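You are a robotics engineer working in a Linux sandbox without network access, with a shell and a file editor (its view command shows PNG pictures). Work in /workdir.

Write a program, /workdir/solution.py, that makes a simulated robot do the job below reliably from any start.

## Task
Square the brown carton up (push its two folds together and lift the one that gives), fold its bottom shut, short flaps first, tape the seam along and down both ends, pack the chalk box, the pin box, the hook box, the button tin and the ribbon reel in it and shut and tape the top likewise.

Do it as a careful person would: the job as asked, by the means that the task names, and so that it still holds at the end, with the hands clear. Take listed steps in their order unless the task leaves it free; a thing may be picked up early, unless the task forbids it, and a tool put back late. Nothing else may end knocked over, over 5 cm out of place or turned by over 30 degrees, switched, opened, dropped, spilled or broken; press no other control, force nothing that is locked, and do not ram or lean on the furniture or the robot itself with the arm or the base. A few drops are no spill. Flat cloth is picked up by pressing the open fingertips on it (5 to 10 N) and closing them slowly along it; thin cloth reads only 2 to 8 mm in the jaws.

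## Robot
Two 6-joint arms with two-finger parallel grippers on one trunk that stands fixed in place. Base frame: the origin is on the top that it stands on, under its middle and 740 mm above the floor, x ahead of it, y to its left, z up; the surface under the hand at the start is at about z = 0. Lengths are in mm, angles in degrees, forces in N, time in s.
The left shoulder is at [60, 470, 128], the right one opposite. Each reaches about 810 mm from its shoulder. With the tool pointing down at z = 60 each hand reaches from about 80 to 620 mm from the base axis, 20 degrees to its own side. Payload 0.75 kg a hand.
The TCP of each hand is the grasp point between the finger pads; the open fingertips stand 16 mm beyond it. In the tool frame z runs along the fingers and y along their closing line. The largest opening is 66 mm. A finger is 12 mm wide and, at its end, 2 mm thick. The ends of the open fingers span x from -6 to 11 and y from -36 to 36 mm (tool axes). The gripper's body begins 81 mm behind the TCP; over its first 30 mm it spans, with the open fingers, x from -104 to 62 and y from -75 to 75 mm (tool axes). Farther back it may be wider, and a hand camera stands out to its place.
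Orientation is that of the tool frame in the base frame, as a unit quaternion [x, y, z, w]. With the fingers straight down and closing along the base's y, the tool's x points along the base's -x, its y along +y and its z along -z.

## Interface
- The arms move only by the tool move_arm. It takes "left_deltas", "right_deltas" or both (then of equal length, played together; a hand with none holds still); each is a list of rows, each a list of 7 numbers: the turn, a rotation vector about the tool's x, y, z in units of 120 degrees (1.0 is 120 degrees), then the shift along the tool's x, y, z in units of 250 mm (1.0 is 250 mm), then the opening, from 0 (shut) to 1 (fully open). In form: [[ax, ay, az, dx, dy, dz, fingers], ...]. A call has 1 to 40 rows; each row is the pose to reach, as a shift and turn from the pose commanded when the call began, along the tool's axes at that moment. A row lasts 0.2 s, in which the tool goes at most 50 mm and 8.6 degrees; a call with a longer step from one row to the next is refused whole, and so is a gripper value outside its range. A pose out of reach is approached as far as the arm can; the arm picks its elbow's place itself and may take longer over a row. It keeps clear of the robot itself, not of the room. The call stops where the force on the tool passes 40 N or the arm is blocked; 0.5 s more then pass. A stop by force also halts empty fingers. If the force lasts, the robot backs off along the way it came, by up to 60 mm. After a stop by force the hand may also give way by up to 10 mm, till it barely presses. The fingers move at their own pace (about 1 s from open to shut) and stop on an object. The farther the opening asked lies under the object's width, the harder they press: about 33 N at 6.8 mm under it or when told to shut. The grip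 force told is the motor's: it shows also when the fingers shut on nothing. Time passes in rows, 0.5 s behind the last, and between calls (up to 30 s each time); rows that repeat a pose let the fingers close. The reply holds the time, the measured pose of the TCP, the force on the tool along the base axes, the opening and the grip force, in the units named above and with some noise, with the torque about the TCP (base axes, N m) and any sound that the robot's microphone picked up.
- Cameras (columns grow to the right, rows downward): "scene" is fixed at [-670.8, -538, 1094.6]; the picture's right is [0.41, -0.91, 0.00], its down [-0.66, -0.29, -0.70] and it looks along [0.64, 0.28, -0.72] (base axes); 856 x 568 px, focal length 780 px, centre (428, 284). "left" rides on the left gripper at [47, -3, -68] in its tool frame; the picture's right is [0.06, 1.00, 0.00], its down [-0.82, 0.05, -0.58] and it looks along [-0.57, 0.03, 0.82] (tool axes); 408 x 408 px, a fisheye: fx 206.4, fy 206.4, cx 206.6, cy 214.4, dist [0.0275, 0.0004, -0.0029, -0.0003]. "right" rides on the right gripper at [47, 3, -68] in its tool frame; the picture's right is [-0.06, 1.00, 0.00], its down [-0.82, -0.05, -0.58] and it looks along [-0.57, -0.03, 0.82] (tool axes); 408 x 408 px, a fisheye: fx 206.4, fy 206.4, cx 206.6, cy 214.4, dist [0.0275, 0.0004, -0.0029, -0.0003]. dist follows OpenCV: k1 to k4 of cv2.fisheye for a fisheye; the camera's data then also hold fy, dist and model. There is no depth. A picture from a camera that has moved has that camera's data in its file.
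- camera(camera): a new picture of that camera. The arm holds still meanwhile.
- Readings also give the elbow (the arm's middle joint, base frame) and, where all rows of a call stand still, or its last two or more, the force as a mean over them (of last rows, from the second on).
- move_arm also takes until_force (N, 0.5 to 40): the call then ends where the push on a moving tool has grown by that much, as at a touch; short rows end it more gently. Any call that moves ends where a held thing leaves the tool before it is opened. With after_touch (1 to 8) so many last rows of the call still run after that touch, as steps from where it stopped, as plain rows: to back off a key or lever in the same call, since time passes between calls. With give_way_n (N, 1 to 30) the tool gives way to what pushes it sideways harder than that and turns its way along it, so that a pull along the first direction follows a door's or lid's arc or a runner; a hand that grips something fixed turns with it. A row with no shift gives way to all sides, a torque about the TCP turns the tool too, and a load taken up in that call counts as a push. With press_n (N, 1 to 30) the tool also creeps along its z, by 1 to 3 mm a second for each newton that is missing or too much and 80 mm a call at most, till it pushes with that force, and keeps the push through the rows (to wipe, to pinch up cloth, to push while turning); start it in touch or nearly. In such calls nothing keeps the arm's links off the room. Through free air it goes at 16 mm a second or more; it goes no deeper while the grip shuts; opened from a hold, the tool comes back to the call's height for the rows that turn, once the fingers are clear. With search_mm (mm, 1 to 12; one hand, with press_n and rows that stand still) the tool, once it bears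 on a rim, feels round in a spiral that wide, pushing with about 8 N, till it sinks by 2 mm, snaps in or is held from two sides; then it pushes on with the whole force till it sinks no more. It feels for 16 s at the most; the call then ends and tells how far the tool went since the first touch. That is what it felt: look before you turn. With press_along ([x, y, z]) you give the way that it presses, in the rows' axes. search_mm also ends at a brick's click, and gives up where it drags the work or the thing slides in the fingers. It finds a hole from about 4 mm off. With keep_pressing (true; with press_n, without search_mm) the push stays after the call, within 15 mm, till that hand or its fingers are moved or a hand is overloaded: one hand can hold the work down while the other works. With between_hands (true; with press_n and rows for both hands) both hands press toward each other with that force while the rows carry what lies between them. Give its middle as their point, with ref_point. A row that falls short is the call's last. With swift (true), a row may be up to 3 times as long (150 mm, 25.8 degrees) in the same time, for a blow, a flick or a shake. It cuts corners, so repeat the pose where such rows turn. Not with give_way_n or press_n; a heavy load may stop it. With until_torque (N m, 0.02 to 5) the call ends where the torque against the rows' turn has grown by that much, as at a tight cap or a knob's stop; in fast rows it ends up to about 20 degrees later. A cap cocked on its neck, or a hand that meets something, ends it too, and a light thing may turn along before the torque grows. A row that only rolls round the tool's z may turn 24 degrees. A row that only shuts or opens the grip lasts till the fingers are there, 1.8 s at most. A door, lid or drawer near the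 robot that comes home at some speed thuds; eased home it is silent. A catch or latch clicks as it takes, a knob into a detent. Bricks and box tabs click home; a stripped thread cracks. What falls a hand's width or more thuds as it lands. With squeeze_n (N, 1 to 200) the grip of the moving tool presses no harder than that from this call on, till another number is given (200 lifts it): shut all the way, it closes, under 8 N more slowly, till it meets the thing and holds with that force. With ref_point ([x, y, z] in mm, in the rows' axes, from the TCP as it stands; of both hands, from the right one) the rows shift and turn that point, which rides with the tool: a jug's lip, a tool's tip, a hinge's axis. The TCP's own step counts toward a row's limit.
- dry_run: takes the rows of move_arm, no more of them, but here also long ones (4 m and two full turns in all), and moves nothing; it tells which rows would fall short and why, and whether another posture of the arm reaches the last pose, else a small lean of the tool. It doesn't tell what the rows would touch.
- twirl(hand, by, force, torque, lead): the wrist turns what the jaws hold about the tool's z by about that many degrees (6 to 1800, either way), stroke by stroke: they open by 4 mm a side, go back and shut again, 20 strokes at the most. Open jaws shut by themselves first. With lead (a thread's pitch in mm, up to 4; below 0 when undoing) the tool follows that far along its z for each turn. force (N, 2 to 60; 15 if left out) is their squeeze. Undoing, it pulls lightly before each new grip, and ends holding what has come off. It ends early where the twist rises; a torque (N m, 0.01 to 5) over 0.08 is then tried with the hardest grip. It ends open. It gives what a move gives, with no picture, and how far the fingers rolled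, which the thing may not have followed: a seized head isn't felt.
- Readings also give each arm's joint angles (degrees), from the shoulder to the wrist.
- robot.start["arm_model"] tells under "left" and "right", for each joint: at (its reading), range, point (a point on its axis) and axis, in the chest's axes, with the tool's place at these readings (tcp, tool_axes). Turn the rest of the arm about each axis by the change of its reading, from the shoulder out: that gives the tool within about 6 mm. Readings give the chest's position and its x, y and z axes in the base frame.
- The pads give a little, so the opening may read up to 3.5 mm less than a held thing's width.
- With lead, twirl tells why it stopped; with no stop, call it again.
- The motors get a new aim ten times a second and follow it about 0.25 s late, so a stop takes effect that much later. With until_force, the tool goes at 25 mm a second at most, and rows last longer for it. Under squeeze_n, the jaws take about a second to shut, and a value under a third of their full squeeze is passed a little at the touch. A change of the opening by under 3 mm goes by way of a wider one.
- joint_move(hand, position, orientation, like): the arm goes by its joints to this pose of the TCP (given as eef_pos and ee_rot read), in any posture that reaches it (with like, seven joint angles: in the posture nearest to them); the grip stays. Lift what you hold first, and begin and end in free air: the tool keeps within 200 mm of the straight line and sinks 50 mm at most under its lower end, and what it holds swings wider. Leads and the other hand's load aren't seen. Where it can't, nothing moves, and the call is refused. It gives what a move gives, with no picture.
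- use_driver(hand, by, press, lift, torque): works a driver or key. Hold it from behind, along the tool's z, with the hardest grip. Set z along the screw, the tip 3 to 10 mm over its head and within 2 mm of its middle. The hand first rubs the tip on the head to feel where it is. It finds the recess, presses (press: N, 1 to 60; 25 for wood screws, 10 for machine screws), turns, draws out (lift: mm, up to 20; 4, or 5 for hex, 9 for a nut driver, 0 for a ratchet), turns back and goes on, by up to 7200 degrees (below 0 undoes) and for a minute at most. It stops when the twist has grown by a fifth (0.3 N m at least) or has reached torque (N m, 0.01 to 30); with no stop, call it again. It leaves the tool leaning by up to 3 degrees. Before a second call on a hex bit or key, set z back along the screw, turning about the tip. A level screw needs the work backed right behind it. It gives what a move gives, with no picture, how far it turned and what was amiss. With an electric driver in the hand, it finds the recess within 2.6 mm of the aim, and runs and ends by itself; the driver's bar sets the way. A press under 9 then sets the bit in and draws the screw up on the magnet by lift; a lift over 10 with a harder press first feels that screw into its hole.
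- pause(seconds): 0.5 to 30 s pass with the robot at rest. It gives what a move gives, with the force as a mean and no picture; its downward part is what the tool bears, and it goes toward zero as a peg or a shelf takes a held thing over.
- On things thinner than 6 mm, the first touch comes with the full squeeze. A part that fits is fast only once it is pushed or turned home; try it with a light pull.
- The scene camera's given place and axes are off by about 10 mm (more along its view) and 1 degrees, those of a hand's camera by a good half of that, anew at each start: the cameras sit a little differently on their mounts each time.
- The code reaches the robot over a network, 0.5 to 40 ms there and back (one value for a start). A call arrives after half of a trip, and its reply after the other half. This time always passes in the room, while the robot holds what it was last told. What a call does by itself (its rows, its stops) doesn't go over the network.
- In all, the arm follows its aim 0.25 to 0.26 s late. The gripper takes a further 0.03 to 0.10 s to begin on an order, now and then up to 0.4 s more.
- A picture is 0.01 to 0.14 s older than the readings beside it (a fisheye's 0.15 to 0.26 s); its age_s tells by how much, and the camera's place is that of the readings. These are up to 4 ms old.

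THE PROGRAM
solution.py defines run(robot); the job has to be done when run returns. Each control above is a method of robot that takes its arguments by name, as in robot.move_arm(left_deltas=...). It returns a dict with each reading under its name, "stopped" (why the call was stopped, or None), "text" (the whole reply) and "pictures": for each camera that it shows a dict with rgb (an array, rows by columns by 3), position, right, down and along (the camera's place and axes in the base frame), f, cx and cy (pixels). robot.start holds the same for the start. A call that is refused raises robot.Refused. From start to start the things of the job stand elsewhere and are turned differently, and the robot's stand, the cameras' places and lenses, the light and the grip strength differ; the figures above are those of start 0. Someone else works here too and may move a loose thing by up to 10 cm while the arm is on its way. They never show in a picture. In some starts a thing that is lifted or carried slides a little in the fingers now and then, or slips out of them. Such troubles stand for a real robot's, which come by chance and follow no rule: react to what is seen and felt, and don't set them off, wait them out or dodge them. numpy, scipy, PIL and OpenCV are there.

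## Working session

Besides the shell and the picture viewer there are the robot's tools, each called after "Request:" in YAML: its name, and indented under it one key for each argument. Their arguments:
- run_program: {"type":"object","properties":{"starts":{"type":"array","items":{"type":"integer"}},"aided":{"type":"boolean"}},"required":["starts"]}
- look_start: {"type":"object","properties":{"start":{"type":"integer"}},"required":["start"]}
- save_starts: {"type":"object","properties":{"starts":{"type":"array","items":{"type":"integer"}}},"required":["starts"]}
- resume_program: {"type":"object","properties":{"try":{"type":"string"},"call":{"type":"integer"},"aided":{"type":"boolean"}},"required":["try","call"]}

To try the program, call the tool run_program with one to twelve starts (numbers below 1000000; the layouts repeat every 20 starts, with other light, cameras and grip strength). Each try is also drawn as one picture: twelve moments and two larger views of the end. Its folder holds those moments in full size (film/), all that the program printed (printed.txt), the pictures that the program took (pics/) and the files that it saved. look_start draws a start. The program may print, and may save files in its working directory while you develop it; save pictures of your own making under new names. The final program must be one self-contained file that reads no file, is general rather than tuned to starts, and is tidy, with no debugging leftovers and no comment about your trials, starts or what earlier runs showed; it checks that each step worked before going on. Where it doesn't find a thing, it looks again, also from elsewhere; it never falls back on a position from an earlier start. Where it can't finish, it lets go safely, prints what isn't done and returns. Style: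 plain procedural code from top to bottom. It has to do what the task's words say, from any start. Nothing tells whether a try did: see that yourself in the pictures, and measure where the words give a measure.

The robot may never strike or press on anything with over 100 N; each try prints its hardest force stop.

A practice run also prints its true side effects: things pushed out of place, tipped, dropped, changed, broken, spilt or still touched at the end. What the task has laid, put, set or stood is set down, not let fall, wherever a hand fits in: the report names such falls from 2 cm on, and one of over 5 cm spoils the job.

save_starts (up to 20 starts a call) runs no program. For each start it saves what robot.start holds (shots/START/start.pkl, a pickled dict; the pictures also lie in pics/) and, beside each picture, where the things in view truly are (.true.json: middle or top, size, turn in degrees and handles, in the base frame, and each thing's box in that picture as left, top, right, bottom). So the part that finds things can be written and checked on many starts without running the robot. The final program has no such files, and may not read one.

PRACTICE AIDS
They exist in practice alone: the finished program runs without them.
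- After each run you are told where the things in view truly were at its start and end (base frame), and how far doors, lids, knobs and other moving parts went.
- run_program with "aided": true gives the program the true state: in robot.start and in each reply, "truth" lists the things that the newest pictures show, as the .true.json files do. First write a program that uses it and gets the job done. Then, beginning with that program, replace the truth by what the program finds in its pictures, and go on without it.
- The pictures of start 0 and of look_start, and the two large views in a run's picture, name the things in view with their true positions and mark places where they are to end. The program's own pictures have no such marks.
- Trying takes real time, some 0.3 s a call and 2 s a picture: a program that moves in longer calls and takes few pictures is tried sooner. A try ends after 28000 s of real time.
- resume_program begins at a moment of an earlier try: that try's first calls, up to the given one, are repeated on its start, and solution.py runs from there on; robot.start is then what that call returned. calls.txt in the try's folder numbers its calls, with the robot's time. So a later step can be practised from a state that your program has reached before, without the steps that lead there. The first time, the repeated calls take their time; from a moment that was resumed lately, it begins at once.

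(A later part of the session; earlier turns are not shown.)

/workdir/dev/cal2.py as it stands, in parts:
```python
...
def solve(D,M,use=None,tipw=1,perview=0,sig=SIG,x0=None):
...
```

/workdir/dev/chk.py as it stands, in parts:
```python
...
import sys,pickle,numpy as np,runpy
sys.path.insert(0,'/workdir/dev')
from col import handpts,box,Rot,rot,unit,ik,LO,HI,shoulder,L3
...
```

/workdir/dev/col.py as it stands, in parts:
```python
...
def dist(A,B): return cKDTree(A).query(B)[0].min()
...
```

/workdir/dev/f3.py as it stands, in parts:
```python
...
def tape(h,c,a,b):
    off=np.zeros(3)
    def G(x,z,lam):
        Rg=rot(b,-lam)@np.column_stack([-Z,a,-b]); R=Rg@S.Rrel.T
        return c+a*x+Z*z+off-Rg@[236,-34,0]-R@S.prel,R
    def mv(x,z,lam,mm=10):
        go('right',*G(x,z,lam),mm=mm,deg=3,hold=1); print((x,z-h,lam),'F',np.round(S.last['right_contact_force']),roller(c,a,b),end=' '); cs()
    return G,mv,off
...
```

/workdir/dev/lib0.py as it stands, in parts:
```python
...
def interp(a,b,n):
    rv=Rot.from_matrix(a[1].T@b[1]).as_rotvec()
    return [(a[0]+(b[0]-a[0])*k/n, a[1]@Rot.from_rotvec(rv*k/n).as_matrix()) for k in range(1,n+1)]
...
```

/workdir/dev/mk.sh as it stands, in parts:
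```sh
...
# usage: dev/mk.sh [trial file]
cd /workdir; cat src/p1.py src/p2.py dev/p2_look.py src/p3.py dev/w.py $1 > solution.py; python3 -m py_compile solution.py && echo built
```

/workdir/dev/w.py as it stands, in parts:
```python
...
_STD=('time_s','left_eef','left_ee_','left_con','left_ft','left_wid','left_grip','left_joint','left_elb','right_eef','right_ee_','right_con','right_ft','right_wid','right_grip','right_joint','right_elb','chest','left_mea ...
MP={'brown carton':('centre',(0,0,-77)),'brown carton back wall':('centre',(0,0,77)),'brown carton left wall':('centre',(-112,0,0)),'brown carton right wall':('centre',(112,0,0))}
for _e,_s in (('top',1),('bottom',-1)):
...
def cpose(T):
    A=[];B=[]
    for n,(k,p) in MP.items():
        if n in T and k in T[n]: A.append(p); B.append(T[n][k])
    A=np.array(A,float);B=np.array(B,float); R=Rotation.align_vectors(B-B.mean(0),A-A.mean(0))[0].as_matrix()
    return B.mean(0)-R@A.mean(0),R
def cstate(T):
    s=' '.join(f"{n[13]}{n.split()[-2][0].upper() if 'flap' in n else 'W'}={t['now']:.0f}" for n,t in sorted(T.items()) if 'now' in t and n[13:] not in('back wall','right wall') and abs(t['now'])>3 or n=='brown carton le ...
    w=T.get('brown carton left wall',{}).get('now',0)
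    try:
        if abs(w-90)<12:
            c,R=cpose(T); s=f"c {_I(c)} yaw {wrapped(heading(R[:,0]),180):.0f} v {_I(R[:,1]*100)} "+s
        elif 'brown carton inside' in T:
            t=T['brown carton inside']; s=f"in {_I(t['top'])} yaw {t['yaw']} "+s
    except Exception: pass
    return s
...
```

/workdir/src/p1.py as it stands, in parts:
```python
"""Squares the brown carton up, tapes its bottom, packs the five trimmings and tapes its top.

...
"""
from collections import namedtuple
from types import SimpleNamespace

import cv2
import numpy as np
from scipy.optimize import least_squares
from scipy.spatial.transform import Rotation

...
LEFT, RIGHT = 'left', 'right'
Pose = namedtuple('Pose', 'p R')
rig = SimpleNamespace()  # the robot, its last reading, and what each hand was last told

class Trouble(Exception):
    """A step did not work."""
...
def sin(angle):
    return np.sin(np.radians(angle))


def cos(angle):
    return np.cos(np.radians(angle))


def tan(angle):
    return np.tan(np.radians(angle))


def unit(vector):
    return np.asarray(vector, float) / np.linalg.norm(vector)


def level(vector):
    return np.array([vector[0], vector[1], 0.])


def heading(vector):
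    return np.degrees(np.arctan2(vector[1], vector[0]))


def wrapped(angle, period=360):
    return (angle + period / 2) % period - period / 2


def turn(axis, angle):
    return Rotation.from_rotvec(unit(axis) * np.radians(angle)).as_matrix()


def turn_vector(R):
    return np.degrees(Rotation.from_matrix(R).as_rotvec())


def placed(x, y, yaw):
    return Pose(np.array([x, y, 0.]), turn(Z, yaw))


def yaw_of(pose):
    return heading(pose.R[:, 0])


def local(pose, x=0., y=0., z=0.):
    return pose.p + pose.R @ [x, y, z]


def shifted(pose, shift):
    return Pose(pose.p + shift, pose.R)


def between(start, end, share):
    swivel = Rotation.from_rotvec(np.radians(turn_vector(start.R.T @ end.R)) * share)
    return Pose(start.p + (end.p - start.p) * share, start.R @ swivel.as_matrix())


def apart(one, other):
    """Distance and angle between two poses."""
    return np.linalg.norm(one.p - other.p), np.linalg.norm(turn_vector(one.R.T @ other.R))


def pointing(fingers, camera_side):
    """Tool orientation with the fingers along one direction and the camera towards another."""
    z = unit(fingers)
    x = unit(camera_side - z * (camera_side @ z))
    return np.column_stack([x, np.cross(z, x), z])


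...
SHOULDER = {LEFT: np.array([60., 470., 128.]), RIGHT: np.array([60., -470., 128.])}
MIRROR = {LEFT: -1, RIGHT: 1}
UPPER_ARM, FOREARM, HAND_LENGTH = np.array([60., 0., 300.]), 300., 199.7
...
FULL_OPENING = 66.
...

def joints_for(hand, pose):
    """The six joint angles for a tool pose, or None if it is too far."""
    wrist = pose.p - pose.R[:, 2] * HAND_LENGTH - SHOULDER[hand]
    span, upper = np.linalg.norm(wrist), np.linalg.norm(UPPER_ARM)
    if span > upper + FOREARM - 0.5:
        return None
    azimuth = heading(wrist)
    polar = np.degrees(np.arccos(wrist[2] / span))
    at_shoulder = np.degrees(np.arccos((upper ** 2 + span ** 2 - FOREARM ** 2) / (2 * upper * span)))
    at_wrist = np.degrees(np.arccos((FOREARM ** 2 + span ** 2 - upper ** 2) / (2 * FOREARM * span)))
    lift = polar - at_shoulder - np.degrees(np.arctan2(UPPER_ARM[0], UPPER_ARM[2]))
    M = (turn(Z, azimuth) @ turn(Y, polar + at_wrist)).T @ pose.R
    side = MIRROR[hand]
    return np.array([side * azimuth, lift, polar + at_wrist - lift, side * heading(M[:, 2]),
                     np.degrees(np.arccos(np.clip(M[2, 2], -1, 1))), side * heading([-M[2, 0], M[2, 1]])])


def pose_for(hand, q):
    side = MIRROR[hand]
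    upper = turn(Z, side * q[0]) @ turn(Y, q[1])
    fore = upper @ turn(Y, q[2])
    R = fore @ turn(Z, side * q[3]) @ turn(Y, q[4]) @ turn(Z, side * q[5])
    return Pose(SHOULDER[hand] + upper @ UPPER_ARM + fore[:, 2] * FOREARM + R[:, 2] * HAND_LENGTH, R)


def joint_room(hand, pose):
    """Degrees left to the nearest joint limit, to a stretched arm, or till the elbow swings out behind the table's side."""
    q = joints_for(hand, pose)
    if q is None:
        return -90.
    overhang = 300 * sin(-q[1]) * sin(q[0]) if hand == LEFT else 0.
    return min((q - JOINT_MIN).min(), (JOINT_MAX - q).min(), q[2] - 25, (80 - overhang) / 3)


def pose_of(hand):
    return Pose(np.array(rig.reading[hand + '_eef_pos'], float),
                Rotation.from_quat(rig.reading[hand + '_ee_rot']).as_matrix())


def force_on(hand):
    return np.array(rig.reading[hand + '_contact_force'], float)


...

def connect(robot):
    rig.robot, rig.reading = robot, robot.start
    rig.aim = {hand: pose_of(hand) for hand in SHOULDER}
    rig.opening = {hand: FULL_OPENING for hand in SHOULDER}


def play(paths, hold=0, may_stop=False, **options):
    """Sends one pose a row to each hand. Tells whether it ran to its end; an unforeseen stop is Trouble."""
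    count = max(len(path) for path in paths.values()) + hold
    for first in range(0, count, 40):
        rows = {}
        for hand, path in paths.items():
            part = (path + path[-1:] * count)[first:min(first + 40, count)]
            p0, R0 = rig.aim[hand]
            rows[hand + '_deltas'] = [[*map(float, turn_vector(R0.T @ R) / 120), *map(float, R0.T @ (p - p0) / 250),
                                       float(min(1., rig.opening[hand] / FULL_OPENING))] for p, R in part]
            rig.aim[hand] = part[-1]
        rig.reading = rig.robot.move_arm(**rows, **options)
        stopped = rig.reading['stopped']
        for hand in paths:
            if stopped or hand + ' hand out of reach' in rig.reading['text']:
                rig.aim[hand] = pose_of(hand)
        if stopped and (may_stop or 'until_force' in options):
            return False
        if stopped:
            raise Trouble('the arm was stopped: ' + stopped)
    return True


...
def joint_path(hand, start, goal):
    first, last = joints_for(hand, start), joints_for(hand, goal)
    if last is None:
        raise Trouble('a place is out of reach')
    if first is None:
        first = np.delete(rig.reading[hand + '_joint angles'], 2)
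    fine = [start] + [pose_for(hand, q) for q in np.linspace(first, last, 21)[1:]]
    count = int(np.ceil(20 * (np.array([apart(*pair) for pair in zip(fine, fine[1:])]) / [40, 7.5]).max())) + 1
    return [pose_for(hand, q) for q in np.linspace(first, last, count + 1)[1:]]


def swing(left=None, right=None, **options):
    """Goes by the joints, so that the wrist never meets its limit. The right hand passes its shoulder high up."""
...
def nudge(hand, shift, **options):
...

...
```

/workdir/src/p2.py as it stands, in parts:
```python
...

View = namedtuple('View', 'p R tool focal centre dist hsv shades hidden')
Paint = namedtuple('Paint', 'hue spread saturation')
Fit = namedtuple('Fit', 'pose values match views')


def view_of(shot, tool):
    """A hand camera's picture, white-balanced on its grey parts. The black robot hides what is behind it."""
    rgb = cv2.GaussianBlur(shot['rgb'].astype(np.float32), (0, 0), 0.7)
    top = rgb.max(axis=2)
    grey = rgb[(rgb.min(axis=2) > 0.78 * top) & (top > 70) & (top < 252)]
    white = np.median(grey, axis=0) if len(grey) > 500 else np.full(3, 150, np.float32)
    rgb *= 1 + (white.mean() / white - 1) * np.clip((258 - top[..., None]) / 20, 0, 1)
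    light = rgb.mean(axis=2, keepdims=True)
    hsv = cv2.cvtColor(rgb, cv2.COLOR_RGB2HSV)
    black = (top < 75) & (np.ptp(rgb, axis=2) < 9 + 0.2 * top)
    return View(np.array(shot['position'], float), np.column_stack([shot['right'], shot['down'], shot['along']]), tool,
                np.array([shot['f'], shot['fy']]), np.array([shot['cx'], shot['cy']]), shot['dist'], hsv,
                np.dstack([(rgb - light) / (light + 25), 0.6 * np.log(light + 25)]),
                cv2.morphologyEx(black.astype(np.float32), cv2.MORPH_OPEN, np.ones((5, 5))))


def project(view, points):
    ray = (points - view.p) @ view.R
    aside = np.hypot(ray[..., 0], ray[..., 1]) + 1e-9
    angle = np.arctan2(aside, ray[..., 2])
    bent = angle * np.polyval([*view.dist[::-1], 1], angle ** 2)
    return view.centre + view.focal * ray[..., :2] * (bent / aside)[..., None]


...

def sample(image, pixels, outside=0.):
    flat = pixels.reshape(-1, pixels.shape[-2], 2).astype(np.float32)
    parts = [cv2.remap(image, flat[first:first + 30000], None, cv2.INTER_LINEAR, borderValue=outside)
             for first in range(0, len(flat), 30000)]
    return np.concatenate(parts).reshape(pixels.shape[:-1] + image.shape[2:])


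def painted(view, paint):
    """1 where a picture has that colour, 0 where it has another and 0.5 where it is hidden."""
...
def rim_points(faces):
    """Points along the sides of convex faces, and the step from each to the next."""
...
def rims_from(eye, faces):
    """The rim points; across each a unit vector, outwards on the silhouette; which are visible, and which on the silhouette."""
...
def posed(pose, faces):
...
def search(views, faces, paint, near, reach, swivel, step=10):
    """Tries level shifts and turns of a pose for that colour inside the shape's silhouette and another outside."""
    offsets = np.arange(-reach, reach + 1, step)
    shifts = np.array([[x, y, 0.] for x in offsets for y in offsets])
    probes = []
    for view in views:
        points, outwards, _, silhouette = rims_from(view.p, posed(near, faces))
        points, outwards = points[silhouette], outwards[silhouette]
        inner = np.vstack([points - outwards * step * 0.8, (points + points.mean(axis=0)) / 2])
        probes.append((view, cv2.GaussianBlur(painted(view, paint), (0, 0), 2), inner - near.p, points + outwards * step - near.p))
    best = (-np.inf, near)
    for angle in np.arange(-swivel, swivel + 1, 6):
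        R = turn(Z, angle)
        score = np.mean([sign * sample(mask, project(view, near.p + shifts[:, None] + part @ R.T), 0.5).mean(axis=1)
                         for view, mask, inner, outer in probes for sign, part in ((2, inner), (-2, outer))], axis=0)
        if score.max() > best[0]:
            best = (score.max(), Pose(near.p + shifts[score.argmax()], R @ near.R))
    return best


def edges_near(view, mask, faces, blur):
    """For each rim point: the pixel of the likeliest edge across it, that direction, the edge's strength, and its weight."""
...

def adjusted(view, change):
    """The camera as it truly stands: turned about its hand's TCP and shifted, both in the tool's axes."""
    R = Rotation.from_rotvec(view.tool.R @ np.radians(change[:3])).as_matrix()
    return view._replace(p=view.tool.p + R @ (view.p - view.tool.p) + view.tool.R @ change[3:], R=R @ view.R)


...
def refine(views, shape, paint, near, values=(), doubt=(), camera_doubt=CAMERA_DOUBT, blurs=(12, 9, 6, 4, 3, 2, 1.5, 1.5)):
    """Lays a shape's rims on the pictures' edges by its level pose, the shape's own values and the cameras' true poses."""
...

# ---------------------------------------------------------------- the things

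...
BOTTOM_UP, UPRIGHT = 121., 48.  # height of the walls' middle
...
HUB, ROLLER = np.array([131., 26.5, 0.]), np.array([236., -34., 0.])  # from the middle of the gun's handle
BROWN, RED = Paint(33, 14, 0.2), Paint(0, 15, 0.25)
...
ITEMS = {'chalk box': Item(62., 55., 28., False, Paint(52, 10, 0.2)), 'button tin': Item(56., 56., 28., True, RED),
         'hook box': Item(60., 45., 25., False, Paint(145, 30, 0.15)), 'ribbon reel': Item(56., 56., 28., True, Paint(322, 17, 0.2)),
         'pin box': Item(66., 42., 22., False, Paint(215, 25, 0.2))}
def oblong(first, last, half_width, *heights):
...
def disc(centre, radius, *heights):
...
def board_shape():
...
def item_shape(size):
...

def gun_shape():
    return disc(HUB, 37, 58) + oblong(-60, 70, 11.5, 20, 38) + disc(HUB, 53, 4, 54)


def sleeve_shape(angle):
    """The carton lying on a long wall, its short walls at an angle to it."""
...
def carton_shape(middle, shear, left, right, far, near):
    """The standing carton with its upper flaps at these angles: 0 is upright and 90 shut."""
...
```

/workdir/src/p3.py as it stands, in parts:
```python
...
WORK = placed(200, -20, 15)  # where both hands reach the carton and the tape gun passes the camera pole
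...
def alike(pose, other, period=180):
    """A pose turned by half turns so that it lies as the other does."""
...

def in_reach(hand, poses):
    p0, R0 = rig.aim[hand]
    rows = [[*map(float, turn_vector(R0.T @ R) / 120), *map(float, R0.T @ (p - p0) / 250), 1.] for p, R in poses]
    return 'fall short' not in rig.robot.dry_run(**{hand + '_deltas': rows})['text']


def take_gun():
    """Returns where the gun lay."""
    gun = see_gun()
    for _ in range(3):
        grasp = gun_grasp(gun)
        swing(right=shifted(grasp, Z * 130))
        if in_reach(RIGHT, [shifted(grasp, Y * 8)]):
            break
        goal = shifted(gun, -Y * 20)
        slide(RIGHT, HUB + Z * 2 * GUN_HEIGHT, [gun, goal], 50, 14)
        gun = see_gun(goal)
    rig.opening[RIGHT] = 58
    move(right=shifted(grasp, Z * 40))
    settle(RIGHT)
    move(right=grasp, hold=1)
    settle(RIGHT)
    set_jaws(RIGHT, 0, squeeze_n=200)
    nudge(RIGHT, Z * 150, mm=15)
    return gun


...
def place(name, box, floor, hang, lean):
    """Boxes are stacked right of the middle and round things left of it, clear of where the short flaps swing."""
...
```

View /tmp/s.png

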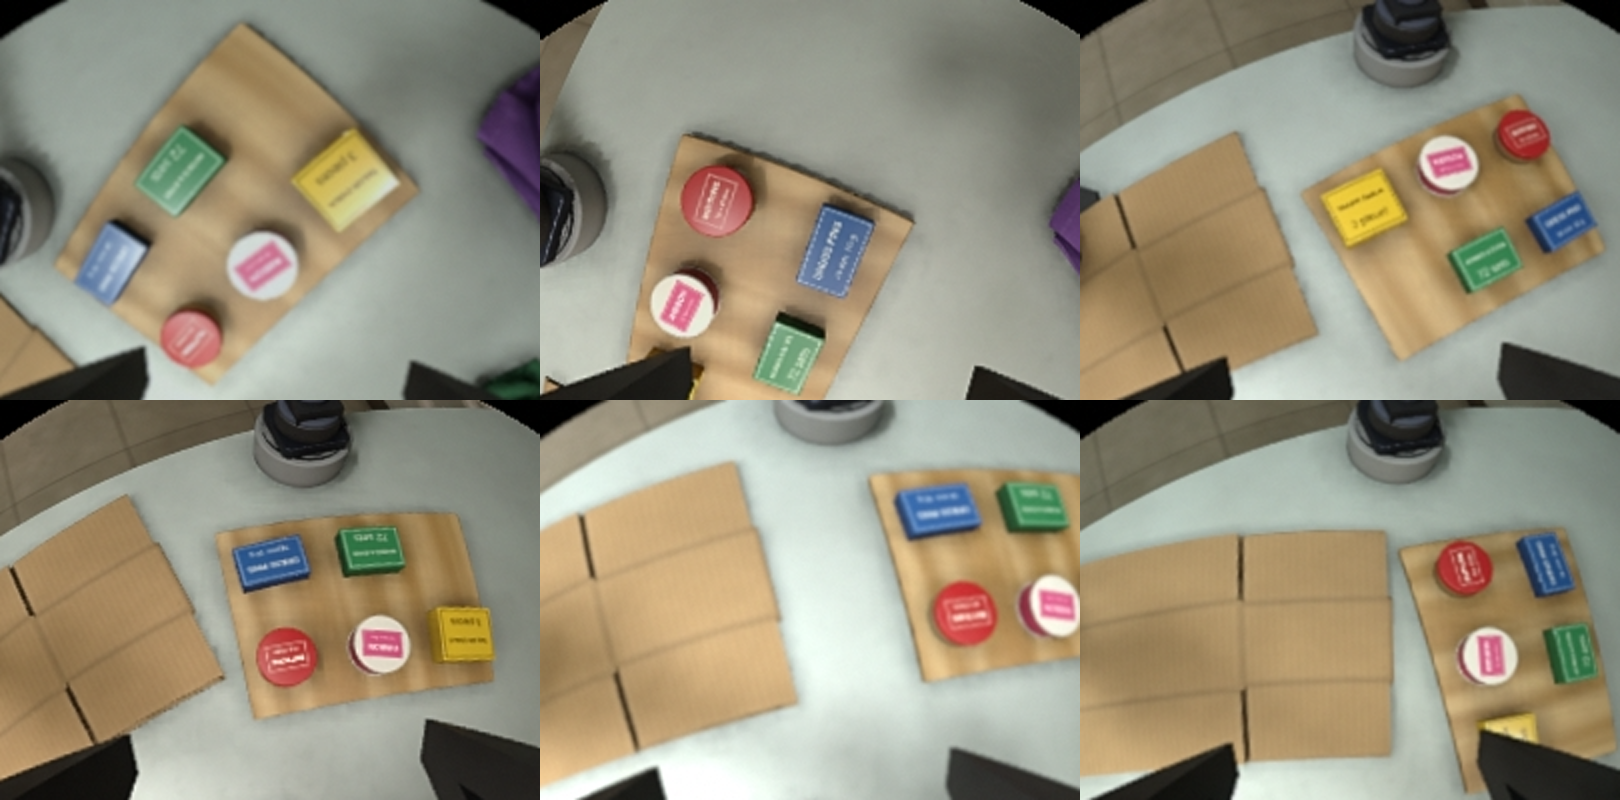

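```bash
cd /workdir; cp -r src /workdir/dev/src_v1; python3 - <<'EOF'
import re
s=open('src/p1.py').read()
s=s.replace("from collections import namedtuple\n","from collections import namedtuple\nfrom itertools import combinations\n").replace("from scipy.optimize import least_squares\n","")
s=s.replace('''rig = SimpleNamespace()  # the robot, its last reading, and what each hand was last told''','''rig = SimpleNamespace()  # the robot, its last reading, its errors, and what each hand was last told''')
s=s.replace('''def turn(axis, angle):
    return Rotation.from_rotvec(unit(axis) * np.radians(angle)).as_matrix()
''','''def turn_by(vector):
    return cv2.Rodrigues(np.radians(vector))[0]


def turn(axis, angle):
    return turn_by(unit(axis) * angle)
''')
s=s.replace('''    swivel = Rotation.from_rotvec(np.radians(turn_vector(start.R.T @ end.R)) * share)
    return Pose(start.p + (end.p - start.p) * share, start.R @ swivel.as_matrix())
''','''    return Pose(start.p + (end.p - start.p) * share, start.R @ turn_by(turn_vector(start.R.T @ end.R) * share))
''')
a=s.index('def joints_for'); b=s.index('    at_shoulder =')
s=s[:a]+'''def joints_for(hand, pose):
    """The six joint angles for a tool pose; those of a stretched arm if it is too far."""
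    wrist = pose.p - pose.R[:, 2] * HAND_LENGTH - SHOULDER[hand]
    upper = np.linalg.norm(UPPER_ARM)
    span = min(np.linalg.norm(wrist), upper + FOREARM - 0.01)
    azimuth, polar = heading(wrist), np.degrees(np.arccos(unit(wrist)[2]))
'''+s[b:]
s=s.replace('''    if q is None:
        return -90.
''','')
a=s.index('def pose_of'); b=s.index('def force_on')
s=s[:a]+'''def bent(hand, pose, offsets):
    """Where the tool gets to from a pose if the joints turn on by these angles."""
    q = joints_for(hand, pose)
    old, new = pose_for(hand, q), pose_for(hand, q + offsets)
    return Pose(pose.p + new.p - old.p, new.R)


def pose_of(hand):
    """Where the tool truly is: its reading, corrected for the joints' errors."""
    read = Pose(np.array(rig.reading[hand + '_eef_pos'], float), Rotation.from_quat(rig.reading[hand + '_ee_rot']).as_matrix())
    return bent(hand, read, rig.error[hand][:6])


'''+s[b:]
a=s.index('def connect'); b=s.index('        rig.reading = rig.robot.move_arm')
s=s[:a]+'''def camera_pose(shot):
    axes = np.column_stack([shot['right'], shot['down'], shot['along']])
    return Pose(np.array(shot['position'], float), Rotation.from_matrix(axes).as_matrix())


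def connect(robot):
    rig.robot, rig.reading = robot, robot.start
    rig.error = {hand: np.zeros(12) for hand in SHOULDER}  # of the six joints, then of the camera's turn and place
    rig.aim = {hand: pose_of(hand) for hand in SHOULDER}
    rig.opening = {hand: FULL_OPENING for hand in SHOULDER}
    rig.mount = {}
    for hand, tool in rig.aim.items():
        camera = camera_pose(robot.start['pictures'][hand])
        rig.mount[hand] = Pose(tool.R.T @ (camera.p - tool.p), tool.R.T @ camera.R)


def rows_for(hand, path):
    (p0, R0), *told = [bent(hand, pose, -rig.error[hand][:6]) for pose in [rig.aim[hand]] + path]
    opening = min(1., rig.opening[hand] / FULL_OPENING)
    return [[*map(float, turn_vector(R0.T @ R) / 120), *map(float, R0.T @ (p - p0) / 250), float(opening)] for p, R in told]


def play(paths, hold=0, may_stop=False, **options):
    """Sends one pose a row to each hand. Tells whether it ran to its end; an unforeseen stop is Trouble."""
    count = max(len(path) for path in paths.values()) + hold
    for first in range(0, count, 40):
        rows = {}
        for hand, path in paths.items():
            part = (path + path[-1:] * count)[first:min(first + 40, count)]
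            rows[hand + '_deltas'] = rows_for(hand, part)
            rig.aim[hand] = part[-1]
'''+s[b:]
s=s.replace('''    if last is None:
        raise Trouble('a place is out of reach')
    if first is None:
        first = np.delete(rig.reading[hand + '_joint angles'], 2)
''','''    if last[2] < 13:
        raise Trouble('a place is out of reach')
''')
open('src/p1.py','w').write(s)
s=open('src/p3.py').read()
a=s.index('def in_reach'); b=s.index('def take_gun')
s=s[:a]+'''def in_reach(hand, poses):
    return 'fall short' not in rig.robot.dry_run(**{hand + '_deltas': rows_for(hand, poses)})['text']


'''+s[b:]
open('src/p3.py','w').write(s)

s=open('src/p2.py').read()
s=s.replace("View = namedtuple('View', 'p R tool focal centre dist hsv shades hidden')","View = namedtuple('View', 'p R hand focal centre dist hsv shades hidden')")
s=s.replace("Fit = namedtuple('Fit', 'pose values match views')","Fit = namedtuple('Fit', 'pose values match')")
s=s.replace("def view_of(shot, tool):","def view_of(shot, hand):")
s=s.replace('''    return View(np.array(shot['position'], float), np.column_stack([shot['right'], shot['down'], shot['along']]), tool,
                np.array([shot['f'], shot['fy']]), np.array([shot['cx'], shot['cy']]), shot['dist'], hsv,
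''','''    return View(*camera_pose(shot), hand, np.array([shot['f'], shot['fy']]), np.array([shot['cx'], shot['cy']]), shot['dist'], hsv,
''')
a=s.index('def project'); b=s.index('def sample')
s=s[:a]+'''def corrected(view, error):
    """The camera where it truly stands, given the errors of its arm."""
    mount = rig.mount[view.hand]
    R = view.R @ mount.R.T
    tool = bent(view.hand, Pose(view.p - R @ mount.p, R), error[:6])
    return view._replace(p=local(tool, *(mount.p + error[9:])), R=tool.R @ turn_by(error[6:9]) @ mount.R)


def fisheye(view, angle):
    return angle * np.polyval([*view.dist[::-1], 1], angle ** 2)


def project(view, points):
    ray = (points - view.p) @ view.R
    aside = np.hypot(ray[..., 0], ray[..., 1]) + 1e-9
    return view.centre + view.focal * ray[..., :2] * (fisheye(view, np.arctan2(aside, ray[..., 2])) / aside)[..., None]


def improved(misfit, change, doubt, weight, blur):
    """One robust least-squares step for unknowns that are each doubted by so much. Also returns the misfit that remains."""
    gaps = misfit(change)
    slopes = np.array([(misfit(change + nudged) - gaps) * 100 for nudged in np.diag(doubt / 100)]).T
    step = np.zeros(len(doubt))
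    for _ in range(6):
        trust = weight / (1 + ((gaps + slopes @ step) / blur) ** 2) ** 2 / max(1, blur / 2) ** 2
        step = -np.linalg.solve(slopes.T * trust @ slopes + np.eye(len(doubt)), slopes.T * trust @ gaps + change / doubt)
    return change + step * doubt, gaps + slopes @ step


'''+s[b:]
a=s.index('def adjusted'); b=s.index('# ---------------------------------------------------------------- the things')
s=s[:a]+'''def refine(views, shape, paint, near, values=(), doubt=(), blurs=(9, 6, 4, 3, 2, 1.5, 1.5)):
    """Lays a shape's rims on the pictures' edges by its level pose and its own values. The match is the share that fits."""
    def state(change):
        return Pose(near.p + level(change), turn(Z, change[2]) @ near.R), np.add(values, change[3:])

    def faces(change):
        pose, own = state(change)
        return posed(pose, shape(*own))

    def misfit(change):
        points = rim_points(faces(change))[0]
        return ((np.concatenate([project(view, points) for view in views]) - targets) * normals).sum(axis=1)

    masks = [painted(view, paint) for view in views]
    change = np.zeros(3 + len(values))
    for blur in blurs:
        found = [edges_near(view, mask, faces(change), blur) for view, mask in zip(views, masks)]
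        targets, normals, strength, weight = map(np.concatenate, zip(*found))
        change, gaps = improved(misfit, change, np.array([40., 40., 20., *doubt]), weight * strength, blur)
    return Fit(*state(change), weight @ ((strength > 0.2) & (np.abs(gaps) < 1.5)) / (weight.sum() + 5))


def colour_patch(views, paint, near, reach):
    """The middle of the best lone patch of a colour, about as big as a fist, on the level of a point."""
    offsets = np.arange(-reach - 80, reach + 81, 4.)
    grid = near + X * offsets[:, None, None] + Y * offsets[None, :, None]
    shares = np.array([sample(painted(view, paint), project(view, grid), 0.5) for view in views])
    share = (shares * (shares != 0.5)).sum(axis=0) / ((shares != 0.5).sum(axis=0) + 0.2)
    score = (cv2.GaussianBlur(share, (0, 0), 4) - 1.5 * cv2.GaussianBlur(share, (0, 0), 10))[20:-20, 20:-20]
    return grid[20:-20, 20:-20][np.unravel_index(score.argmax(), score.shape)]


# ---------------------------------------------------------------- measuring the arms' errors

# joint angles from which the hand cameras see the bench and the room, with the wrists turned every way
SURVEY = [(5, 5, 60, 35, 110, 20), (20, -10, 75, 25, 100, 45), (30, -15, 90, 40, 70, 60), (40, 10, 60, 0, 118, 140),
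          (45, 15, 50, 20, 118, 70), (50, -10, 80, 0, 90, 0), (55, -10, 90, -40, 65, -30), (55, -5, 70, -30, 100, -70),
          (60, 10, 60, 10, 112, -40), (35, 5, 55, -20, 115, -40)]
ARM_DOUBT = np.array([0.7, 0.5, 0.5, 2.3, 1.8, 2., 0.5, 0.5, 0.5, 4., 4., 7.])


def look(hand):
    return corrected(view_of(rig.robot.camera(camera=hand)['pictures'][hand], hand), rig.error[hand])


def landmarks(view):
    """The picture's distinctive spots: their directions in the camera's axes and their descriptions."""
    grey = np.clip((view.shades[..., 3] - 1.95) * 175, 0, 255).astype(np.uint8)
    clear = (cv2.dilate(view.hidden, np.ones((7, 7))) == 0).astype(np.uint8)
    spots, marks = cv2.SIFT_create(700, contrastThreshold=0.02, enable_precise_upscale=True).detectAndCompute(grey, clear)
    flat = (np.array([spot.pt for spot in spots]) - view.centre) / view.focal
    radius, angles = np.linalg.norm(flat, axis=1) + 1e-9, np.linspace(0, 1.6, 400)
    angle = np.interp(radius, fisheye(view, angles), angles)
    return np.column_stack([flat * (np.sin(angle) / radius)[:, None], np.cos(angle)]), np.sqrt(marks / marks.sum(axis=1, keepdims=True))


def shared_landmarks(views):
    """For each spot that shows in two pictures: the numbers of the pictures, and its direction in each."""
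    found = [landmarks(view) for view in views]
    pairs, directions = [], []
    for i, j in combinations(range(len(views)), 2):
        (rays, marks), (other_rays, other_marks) = found[i], found[j]
        one, other, baseline = rays @ views[i].R.T, other_rays @ views[j].R.T, unit(views[j].p - views[i].p)
        plane = np.cross(baseline, one)
        may_meet = ((np.abs(plane @ other.T) < 0.2 * np.linalg.norm(plane, axis=1, keepdims=True))
                    & ((one @ baseline)[:, None] > other @ baseline - 0.2) & (one @ other.T > 0))
        unlike = np.sqrt(np.abs(2 - 2 * may_meet * (marks @ other_marks.T)))
        best, (least, second) = unlike.argmin(axis=1), np.partition(unlike, 1, axis=1)[:, :2].T
        sure = (least < np.minimum(0.75 * second, 0.45)) & (unlike.argmin(axis=0)[best] == np.arange(len(best)))
        pairs += [(i, j)] * sure.sum()
        directions += zip(rays[sure], other_rays[best[sure]])
    return np.array(pairs), np.array(directions)


def arm_errors(views):
    """The errors under which the lines of sight to shared spots meet, and how many of them then do."""
    pairs, directions = shared_landmarks(views)

    def misfit(change):
        cameras = [corrected(view, change[:12] if view.hand == LEFT else change[12:]) for view in views]
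        places, axes = np.array([camera.p for camera in cameras])[pairs], np.array([camera.R for camera in cameras])[pairs]
        rays = np.einsum('nvij,nvj->nvi', axes, directions)
        planes = np.cross((places[:, 1] - places[:, 0])[:, None], rays)
        return views[0].focal[0] * (planes[:, 0] * rays[:, 1]).sum(axis=1) / np.linalg.norm(planes, axis=(1, 2))

    change = np.zeros(24)
    for blur in (20, 12, 8, 5, 3, 2, 1.5, 1, 0.7, 0.7):
        change, gaps = improved(misfit, change, np.tile(ARM_DOUBT, 2), 0.6, blur)
    return {LEFT: change[:12], RIGHT: change[12:]}, np.abs(gaps) < 1


def calibrate():
    """Finds the errors of the joints and camera mounts from a look round. Returns its pictures."""
    nudge(RIGHT, Z * (345 - rig.aim[RIGHT].p[2]))
    views = []
    for change in (0, [-4, 0, 0, 5, -8, -15]):
        for q in SURVEY:
            swing(**{hand: pose_for(hand, np.add(q, change)) for hand in SHOULDER}, hold=2)
            views += [look(hand) for hand in SHOULDER]
        errors, met = arm_errors(views)
        if met.sum() > 1000 and met.mean() > 0.5:
            rig.error = errors
            rig.aim = {hand: bent(hand, pose, errors[hand][:6]) for hand, pose in rig.aim.items()}
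            return [corrected(view, errors[view.hand]) for view in views]
    raise Trouble('the pictures do not tell where the hands truly are')


'''+s[b:]
open('src/p2.py','w').write(s)
EOF
cat > dev/v.py <<'EOF'
"""offline helpers for perception"""
import sys,pickle,glob,cv2,numpy as np,time,os
sys.path.insert(0,'/workdir/dev')
import chk
g=chk.load('src/p1.py','src/p2.py','src/p3.py'); globals().update(g)
w=open('/workdir/dev/w.py').read(); exec(w[w.index("MP={"):w.index("def cstate")])
def load(run):
    """pictures of a run; sets rig.mount and rig.error"""
    E=pickle.load(open(f'/workdir/runs/{run}/pics.pkl','rb')); f=f'/workdir/runs/{run}/rig.pkl'
    if os.path.exists(f):
        m,rig.error=pickle.load(open(f,'rb')); rig.mount={h:Pose(*v) for h,v in m.items()}
    else:
        rig.error={h:np.zeros(12) for h in SHOULDER}; rig.mount={}
        for e in E[:2]:
            h=e['cam']; rig.reading=e['read']; t=pose_of(h); c=camera_pose(e['pic']); rig.mount[h]=Pose(t.R.T@(c.p-t.p),t.R.T@c.R)
    return E
def V(e): return corrected(view_of(e['pic'],e['cam']),rig.error[e['cam']])
def draw(e,view,faces,im=None,col=(0,255,0),k=2):
    if im is None: im=cv2.resize(e['pic']['rgb'][:,:,::-1],None,fx=k,fy=k,interpolation=cv2.INTER_CUBIC)
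    if len(faces):
        p,a,vis,sil=rims_from(view.p,faces)
        for u,s in zip(project(view,p[vis]),sil[vis]): cv2.circle(im,tuple(((u+0.5)*k).astype(int)),1,col if s else (255,0,255),-1)
    return im
def sheet(ims,cols,out='/tmp/s.png',crop=None):
    if crop: ims=[i[crop[0]:crop[1],crop[2]:crop[3]] for i in ims]
    ims=ims+[ims[0]*0]*(-len(ims)%cols); cv2.imwrite(out,np.vstack([np.hstack(ims[i:i+cols]) for i in range(0,len(ims),cols)]))
def I(v): return ' '.join(f'{x:5.1f}' for x in v)
def runs(pat): return sorted(f.split('/')[-2] for f in glob.glob(f'/workdir/runs/{pat}/pics.pkl'))
def tsleeve(T):
    N=lambda n:T.get('brown carton '+n)
    w=N('left wall')['now'] if N('left wall') else 180-N('back wall')['now'] if N('back wall') else N('right wall')['now']
    if N('inside'): t=N('inside'); P=placed(*t['top'][:2],t['yaw']); return shifted(P,P.R[:,1]*40),w
    t=N('back wall'); P=placed(*t['centre'][:2],heading(t['axis'])+90)
    if P.R[1,0]>0: P=placed(*P.p[:2],yaw_of(P)+180)
    return shifted(P,-P.R[:,0]*150*cos(w)),w
def tcarton(T):
    c,R=cpose(T); P=alike(placed(c[0],c[1],heading(R[:,0])),WORK); end='bottom' if c[2]>90 else 'top'
    ang={}
    for n in('front','back','left','right'):
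        t=T.get(f'brown carton {n} {end} flap'); loc=P.R.T@R@np.array(MP[f'brown carton {n} top flap'][1])*[1,1,0]
        key=('left' if loc[1]>0 else 'right') if n in('front','back') else ('far' if loc[0]>0 else 'near')
        ang[key]=t['now'] if t else np.nan
    return P,(BOTTOM_UP if c[2]>90 else UPRIGHT),[ang[k] for k in('left','right','far','near')]
EOF
cat > /tmp/a.py <<'EOF'
import sys; sys.path.insert(0,'/workdir/dev')
from v import *
for r in runs('056*'):
    E=load(r); vs=[V(E[2*i+k]) for i in (1,2,3,4,5,7,8,9,10,12) for k in (0,1)]; t=time.process_time()
    er,met=arm_errors(vs); print(r,met.sum(),met.mean().round(2),round(time.process_time()-t,1)); print('  ',I(er[LEFT]));print('  ',I(er[RIGHT]))
    pickle.dump(({h:tuple(m) for h,m in rig.mount.items()},er),open(f'/workdir/runs/{r}/rig.pkl','wb'))
print(E[0]['pic']['right'],E[0]['pic']['position'],E[0]['read']['left_ee_rot'])
EOF
python3 /tmp/a.py
```

```text
056_start0 7224 0.86 18.1
    -0.6  -0.2   0.1   3.6  -2.4   2.1  -0.0   0.3  -0.1  -1.4  -3.6   0.1
    -1.2  -0.2   0.1   1.6   0.8   1.5   0.2   0.3   0.1  -0.9  -1.8  -4.3
056_start23 7045 0.85 15.1
     0.7   0.3  -0.5  -3.5   0.9   0.5  -0.1   0.7  -0.1  -6.2   8.3   4.4
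    -0.5  -0.1  -0.5   2.6  -0.3   0.8  -0.3  -0.3   0.1  -7.1  -1.7   0.3
056_start32 5545 0.85 11.7
     0.1   0.3  -0.3  -2.5   0.6  -0.9  -0.4   0.3   0.1   1.0  -2.2   5.7
     0.8   0.0  -0.1  -0.3  -2.2   2.6  -0.1  -0.0   0.1  -1.5   2.3   3.2
056_start38 5329 0.84 8.3
     0.0   0.4  -0.1  -0.9   1.0  -1.6   0.0  -0.2   0.1   0.6  -1.1  -2.8
    -0.2   0.4  -0.4   1.3   0.1  -0.7  -0.2  -0.6  -0.0   0.4  -0.6 -18.7
056_start45 5789 0.83 10.4
    -0.4   0.0  -0.1   2.2  -0.6   3.0  -0.1  -0.0  -0.2  -0.1   2.8  -2.6
    -1.1  -0.1   0.1   3.2   0.2  -0.2   0.1  -0.3  -0.1   6.6   7.3  -8.4
056_start7 5339 0.83 6.8
     0.3  -0.2   0.0   1.3  -1.9   2.0  -0.2  -0.2  -0.1   2.4  -0.7  -7.4
    -0.1   0.4  -0.2  -2.2   2.2   0.1   0.8   0.1   0.0  -3.2  -2.1   0.3
[ 0.2  1.  -0. ] [360.  391.3 389.2] [0.128, 0.991, -0.012, 0.035]
```

```bash
cd /workdir; python3 - <<'EOF'
s=open('src/p2.py').read()
s=s.replace('''            best = (score.max(), Pose(near.p + shifts[score.argmax()], R @ near.R))
    return best
''','''            best = (score.max(), Pose(near.p + shifts[score.argmax()], R @ near.R))
    return best[1]
''')
s=s.replace('''def gun_shape():
    return disc(HUB, 37, 58) + oblong(-60, 70, 11.5, 20, 38) + disc(HUB, 53, 4, 54)
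''','''def gun_shape():
    """The red hub and handle, then the roll of tape."""
    return disc(HUB, 37.5, 58) + oblong(-60, 70, 10.5, 20, 38) + disc(HUB, 53.5, 4, 54)
''')
s+='''

def fit_board(views, near, reach, swivel):
    return refine(views, board_shape, BROWN, search(views, board_shape(), BROWN, near, reach, swivel))


def fit_item(views, name, near, reach):
    size = ITEMS[name]
    pose = Pose(colour_patch(views, size.paint, near.p + Z * size.height, reach) - Z * size.height, near.R)
    if not size.round:
        pose = search(views, item_shape(size), size.paint, pose, 8, 90, 4)
    return refine(views, lambda: item_shape(size), size.paint, pose, blurs=(4, 3, 2, 1.5, 1.5))


def fit_sleeve(views, near, reach, swivel, angles):
    return max((refine(views, sleeve_shape, BROWN, search(views, sleeve_shape(angle), BROWN, near, reach, swivel), [angle], [angle / 8])
                for angle in angles), key=lambda fit: fit.match)


def fit_carton(views, near, reach, swivel, middle, flaps):
    def shape(*values):
        return carton_shape(middle, *values)

    values = [0, *flaps]
    return refine(views, shape, BROWN, search(views, shape(*values), BROWN, near, reach, swivel), values, [4, 10, 10, 10, 10])


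def fit_gun(views, near, reach, swivel):
    pose = search(views, gun_shape()[:3], RED, near, reach, swivel)
    return refine(views, gun_shape, RED, search(views, gun_shape()[:3], RED, pose, 12, 6, 4), blurs=(4, 3, 3, 2, 2, 1.5, 1.5))


# ---------------------------------------------------------------- looking

def viewpoint(hand, target, distance, slant, aside=0, camera_side=None):
    """A tool pose that looks at a point, slanted away from the shoulder as near to the wish as the arm allows, and from aside."""
    back = unit(level(SHOULDER[hand] - target))
    ahead = np.cross(Z, back) * MIRROR[hand]
    poses = []
    for change in sorted(range(-40, 41, 5), key=abs):
        R = pointing(-Z - back * tan(slant + change) - ahead * tan(aside), back if camera_side is None else camera_side)
        poses.append(Pose(target - R[:, 2] * distance, R))
    return max(poses, key=lambda pose: min(joint_room(hand, pose), 9))


def look_from(**poses):
    for hand in poses:
        rig.opening[hand] = FULL_OPENING
    swing(**poses, hold=2)
    return [look(hand) for hand in poses]


def see(name, take, fit, near, sure=True):
    """Fits a thing to pictures taken of its likely place. Where it isn't there, it searches widely and looks from elsewhere."""
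    for aside in (0, 10, -8, 16, 4):
        views = take(near, aside)
        found = fit(views, near, 40, 18) if sure else None
        if not sure or found.match < 0.65:
            wide = fit(views, near, 150, 60 if sure else 90)
            found = wide if not sure or wide.match > found.match + 0.1 else found
        if found.match > 0.5 and apart(found.pose, near)[0] < 70:
            return found, views
        if found.match > 0.4:
            near, sure = found.pose, True
    raise Trouble(f'the {name} is not to be seen')


def see_board(near, sure=True):
    def take(place, aside):
        return (look_from(left=viewpoint(LEFT, place.p, 300, -10, aside))
                + look_from(left=viewpoint(LEFT, place.p, 300, 10, aside + 15, X + Y)))

    found, views = see('board', take, fit_board, near, sure)
    return alike(found.pose, near), views


def see_sleeve(near, angles, sure=True):
    """The lying carton, and the angle to which it is open."""
    def take(place, aside):
        spot = local(place, 60, 0, 70 * sin(angles[0]))
        return look_from(right=viewpoint(RIGHT, spot, 310, 0, aside, -X))

    found, _ = see('carton', take, lambda *where: fit_sleeve(*where, angles), near, sure)
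    return found.pose, found.values[0]


def see_carton(near, middle, flaps, hands=(LEFT, RIGHT)):
    """The standing carton, and the angles of its left, right, far and near flap."""
    def take(place, aside):
        return look_from(**{hand: viewpoint(hand, local(place, z=middle + 40), 280, 30, aside + 10) for hand in hands})

    found, _ = see('carton', take, lambda *where: fit_carton(*where, middle, flaps), near)
    return found.pose, found.values[1:]


def see_gun(near, sure=True):
    def take(place, aside):
        return look_from(right=viewpoint(RIGHT, local(place, 100), 270, 0, aside))

    return see('tape gun', take, fit_gun, near, sure)[0].pose
'''
open('src/p2.py','w').write(s)
EOF
cat > /tmp/a.py <<'EOF'
import sys; sys.path.insert(0,'/workdir/dev')
from v import *
ims=[]
for r in runs('056*'):
    E=load(r); T={}
    for e in E: T.update(e['truth'])
    b=T['trimmings board']; B=placed(*b['centre'][:2],b['yaw']); S,w=tsleeve(T)
    vs=[V(E[i]) for i in (8,18)]; t=time.process_time()
    f=fit_board(vs,placed(240,100,0),150,90); print(r,'board',I(f.pose.p-B.p),I([wrapped(yaw_of(f.pose)-yaw_of(B),180),f.match*10,time.process_time()-t]))
    im=draw(E[8],vs[0],posed(f.pose,board_shape())); out=[]
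    for n,size in ITEMS.items():
        k=fit_item(vs,n,shifted(f.pose,Z*12),200); out.append(f"{n[:4]} {I(k.pose.p[:2]-T[n]['centre'][:2])} {0 if size.round else wrapped(yaw_of(k.pose)-T[n]['yaw'],180):.0f} m{k.match:.2f}")
        draw(E[8],vs[0],posed(k.pose,item_shape(size)),im)
    print('   ',' | '.join(out)); ims.append(im[:400,130:700])
    vs=[V(E[i]) for i in (21,)]; t=time.process_time()
    f=fit_sleeve(vs,placed(150,-260,-100),150,90,[2]); print('    sleeve',I(f.pose.p-S.p),I([yaw_of(f.pose)-yaw_of(S),f.match*10,time.process_time()-t]))
    if 'red tape gun' in T:
        t=T['red tape gun']; G=placed(*t['handles'][0][:2],t['yaw'])
        for i in (21,27,-1):
            if i==-1 and 'gun' not in E[i]['label']: continue
            f=fit_gun([V(E[i])],placed(50,-680,0),150,90); print('    gun',i,I(f.pose.p-G.p),I([yaw_of(f.pose)-yaw_of(G),f.match*10]))
sheet(ims,3)
EOF
python3 /tmp/a.py
```

```text
056_start0 board   3.8  -2.8   0.0  -0.6   8.6   2.6
    chal  -1.9  -5.5 13 m0.50 | butt   4.7  -2.8 0 m0.76 | hook   3.3  -3.8 -2 m0.87 | ribb   4.3  -1.9 0 m0.67 | pin    4.3  -3.9 -2 m0.87
    sleeve   0.4  -5.1   0.0  -0.4   7.9   3.4
    gun 21  -4.5  -3.7   0.0   1.6   7.1
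    gun 27 113.5  60.7   0.0 -55.2   1.6
056_start23 board   0.3   1.8   0.0   0.0   9.2   2.3
    chal   0.2   2.8 0 m0.80 | butt   1.9   1.5 0 m0.71 | hook   0.3   2.5 1 m0.84 | ribb   0.8   3.1 0 m0.53 | pin    1.4   2.6 2 m0.75
    sleeve   4.8   2.6   0.0   0.0   7.7   2.9
    gun 21 -27.1  -8.8   0.0   6.4   3.8
    gun 27 150.8  70.7   0.0  83.2   1.2
056_start32 board   2.0   4.5   0.0   0.7   8.9   2.4
    chal   1.1   5.6 0 m0.91 | butt   3.5   4.1 0 m0.82 | hook   1.9   4.8 1 m0.92 | ribb   2.5   6.1 0 m0.85 | pin    3.0   5.1 1 m0.81
    sleeve   6.5  -3.3   0.0   0.3   7.2   3.3
    gun 21  10.1  -0.1   0.0   3.4   6.5
    gun 27 172.4  78.8   0.0  88.6   1.2
056_start38 board  -1.4  -0.5   0.0   0.6   9.2   2.5
    chal  11.8  -1.1 -87 m0.45 | butt  -0.4   0.2 0 m0.75 | hook  -0.1   0.4 0 m0.82 | ribb  -0.8   1.9 0 m0.70 | pin    0.6   1.0 0 m0.87
    sleeve   1.9  -0.9   0.0   0.3   6.8   3.3
    gun 21   4.0  -5.0   0.0   3.8   6.9
    gun 27 136.9 -12.8   0.0  54.1   1.2
056_start45 board   0.2  -4.7   0.0  -0.0   8.2   2.6
    chal  28.6  -5.5 -84 m0.36 | butt   0.3  -1.7 0 m0.67 | hook   0.8  -3.8 -0 m0.73 | ribb   0.4  -2.1 0 m0.44 | pin    1.0  -2.8 -1 m0.80
    sleeve   1.1   6.4   0.0  -0.4   6.7   3.2
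    gun 21  -5.2  -1.2   0.0   3.8   6.6
    gun 27 137.3   5.7   0.0 111.3   0.6
056_start7 board   1.7  -3.2   0.0  -0.8   8.4   2.2
    chal   2.1  -3.2 -1 m0.90 | butt   0.2  -2.6 0 m0.74 | hook   2.3  -1.2 -0 m0.81 | ribb   1.3  -2.5 0 m0.62 | pin    1.4   0.6 -0 m0.73
    sleeve   0.1  -2.1   0.0  -0.5   5.0   3.6
    gun 21   5.5  -4.1   0.0  -0.2   4.1
    gun 27  86.9  98.2   0.0  52.7   0.5
    gun -1  -9.6  -1.5   0.0  -0.1   9.2
```

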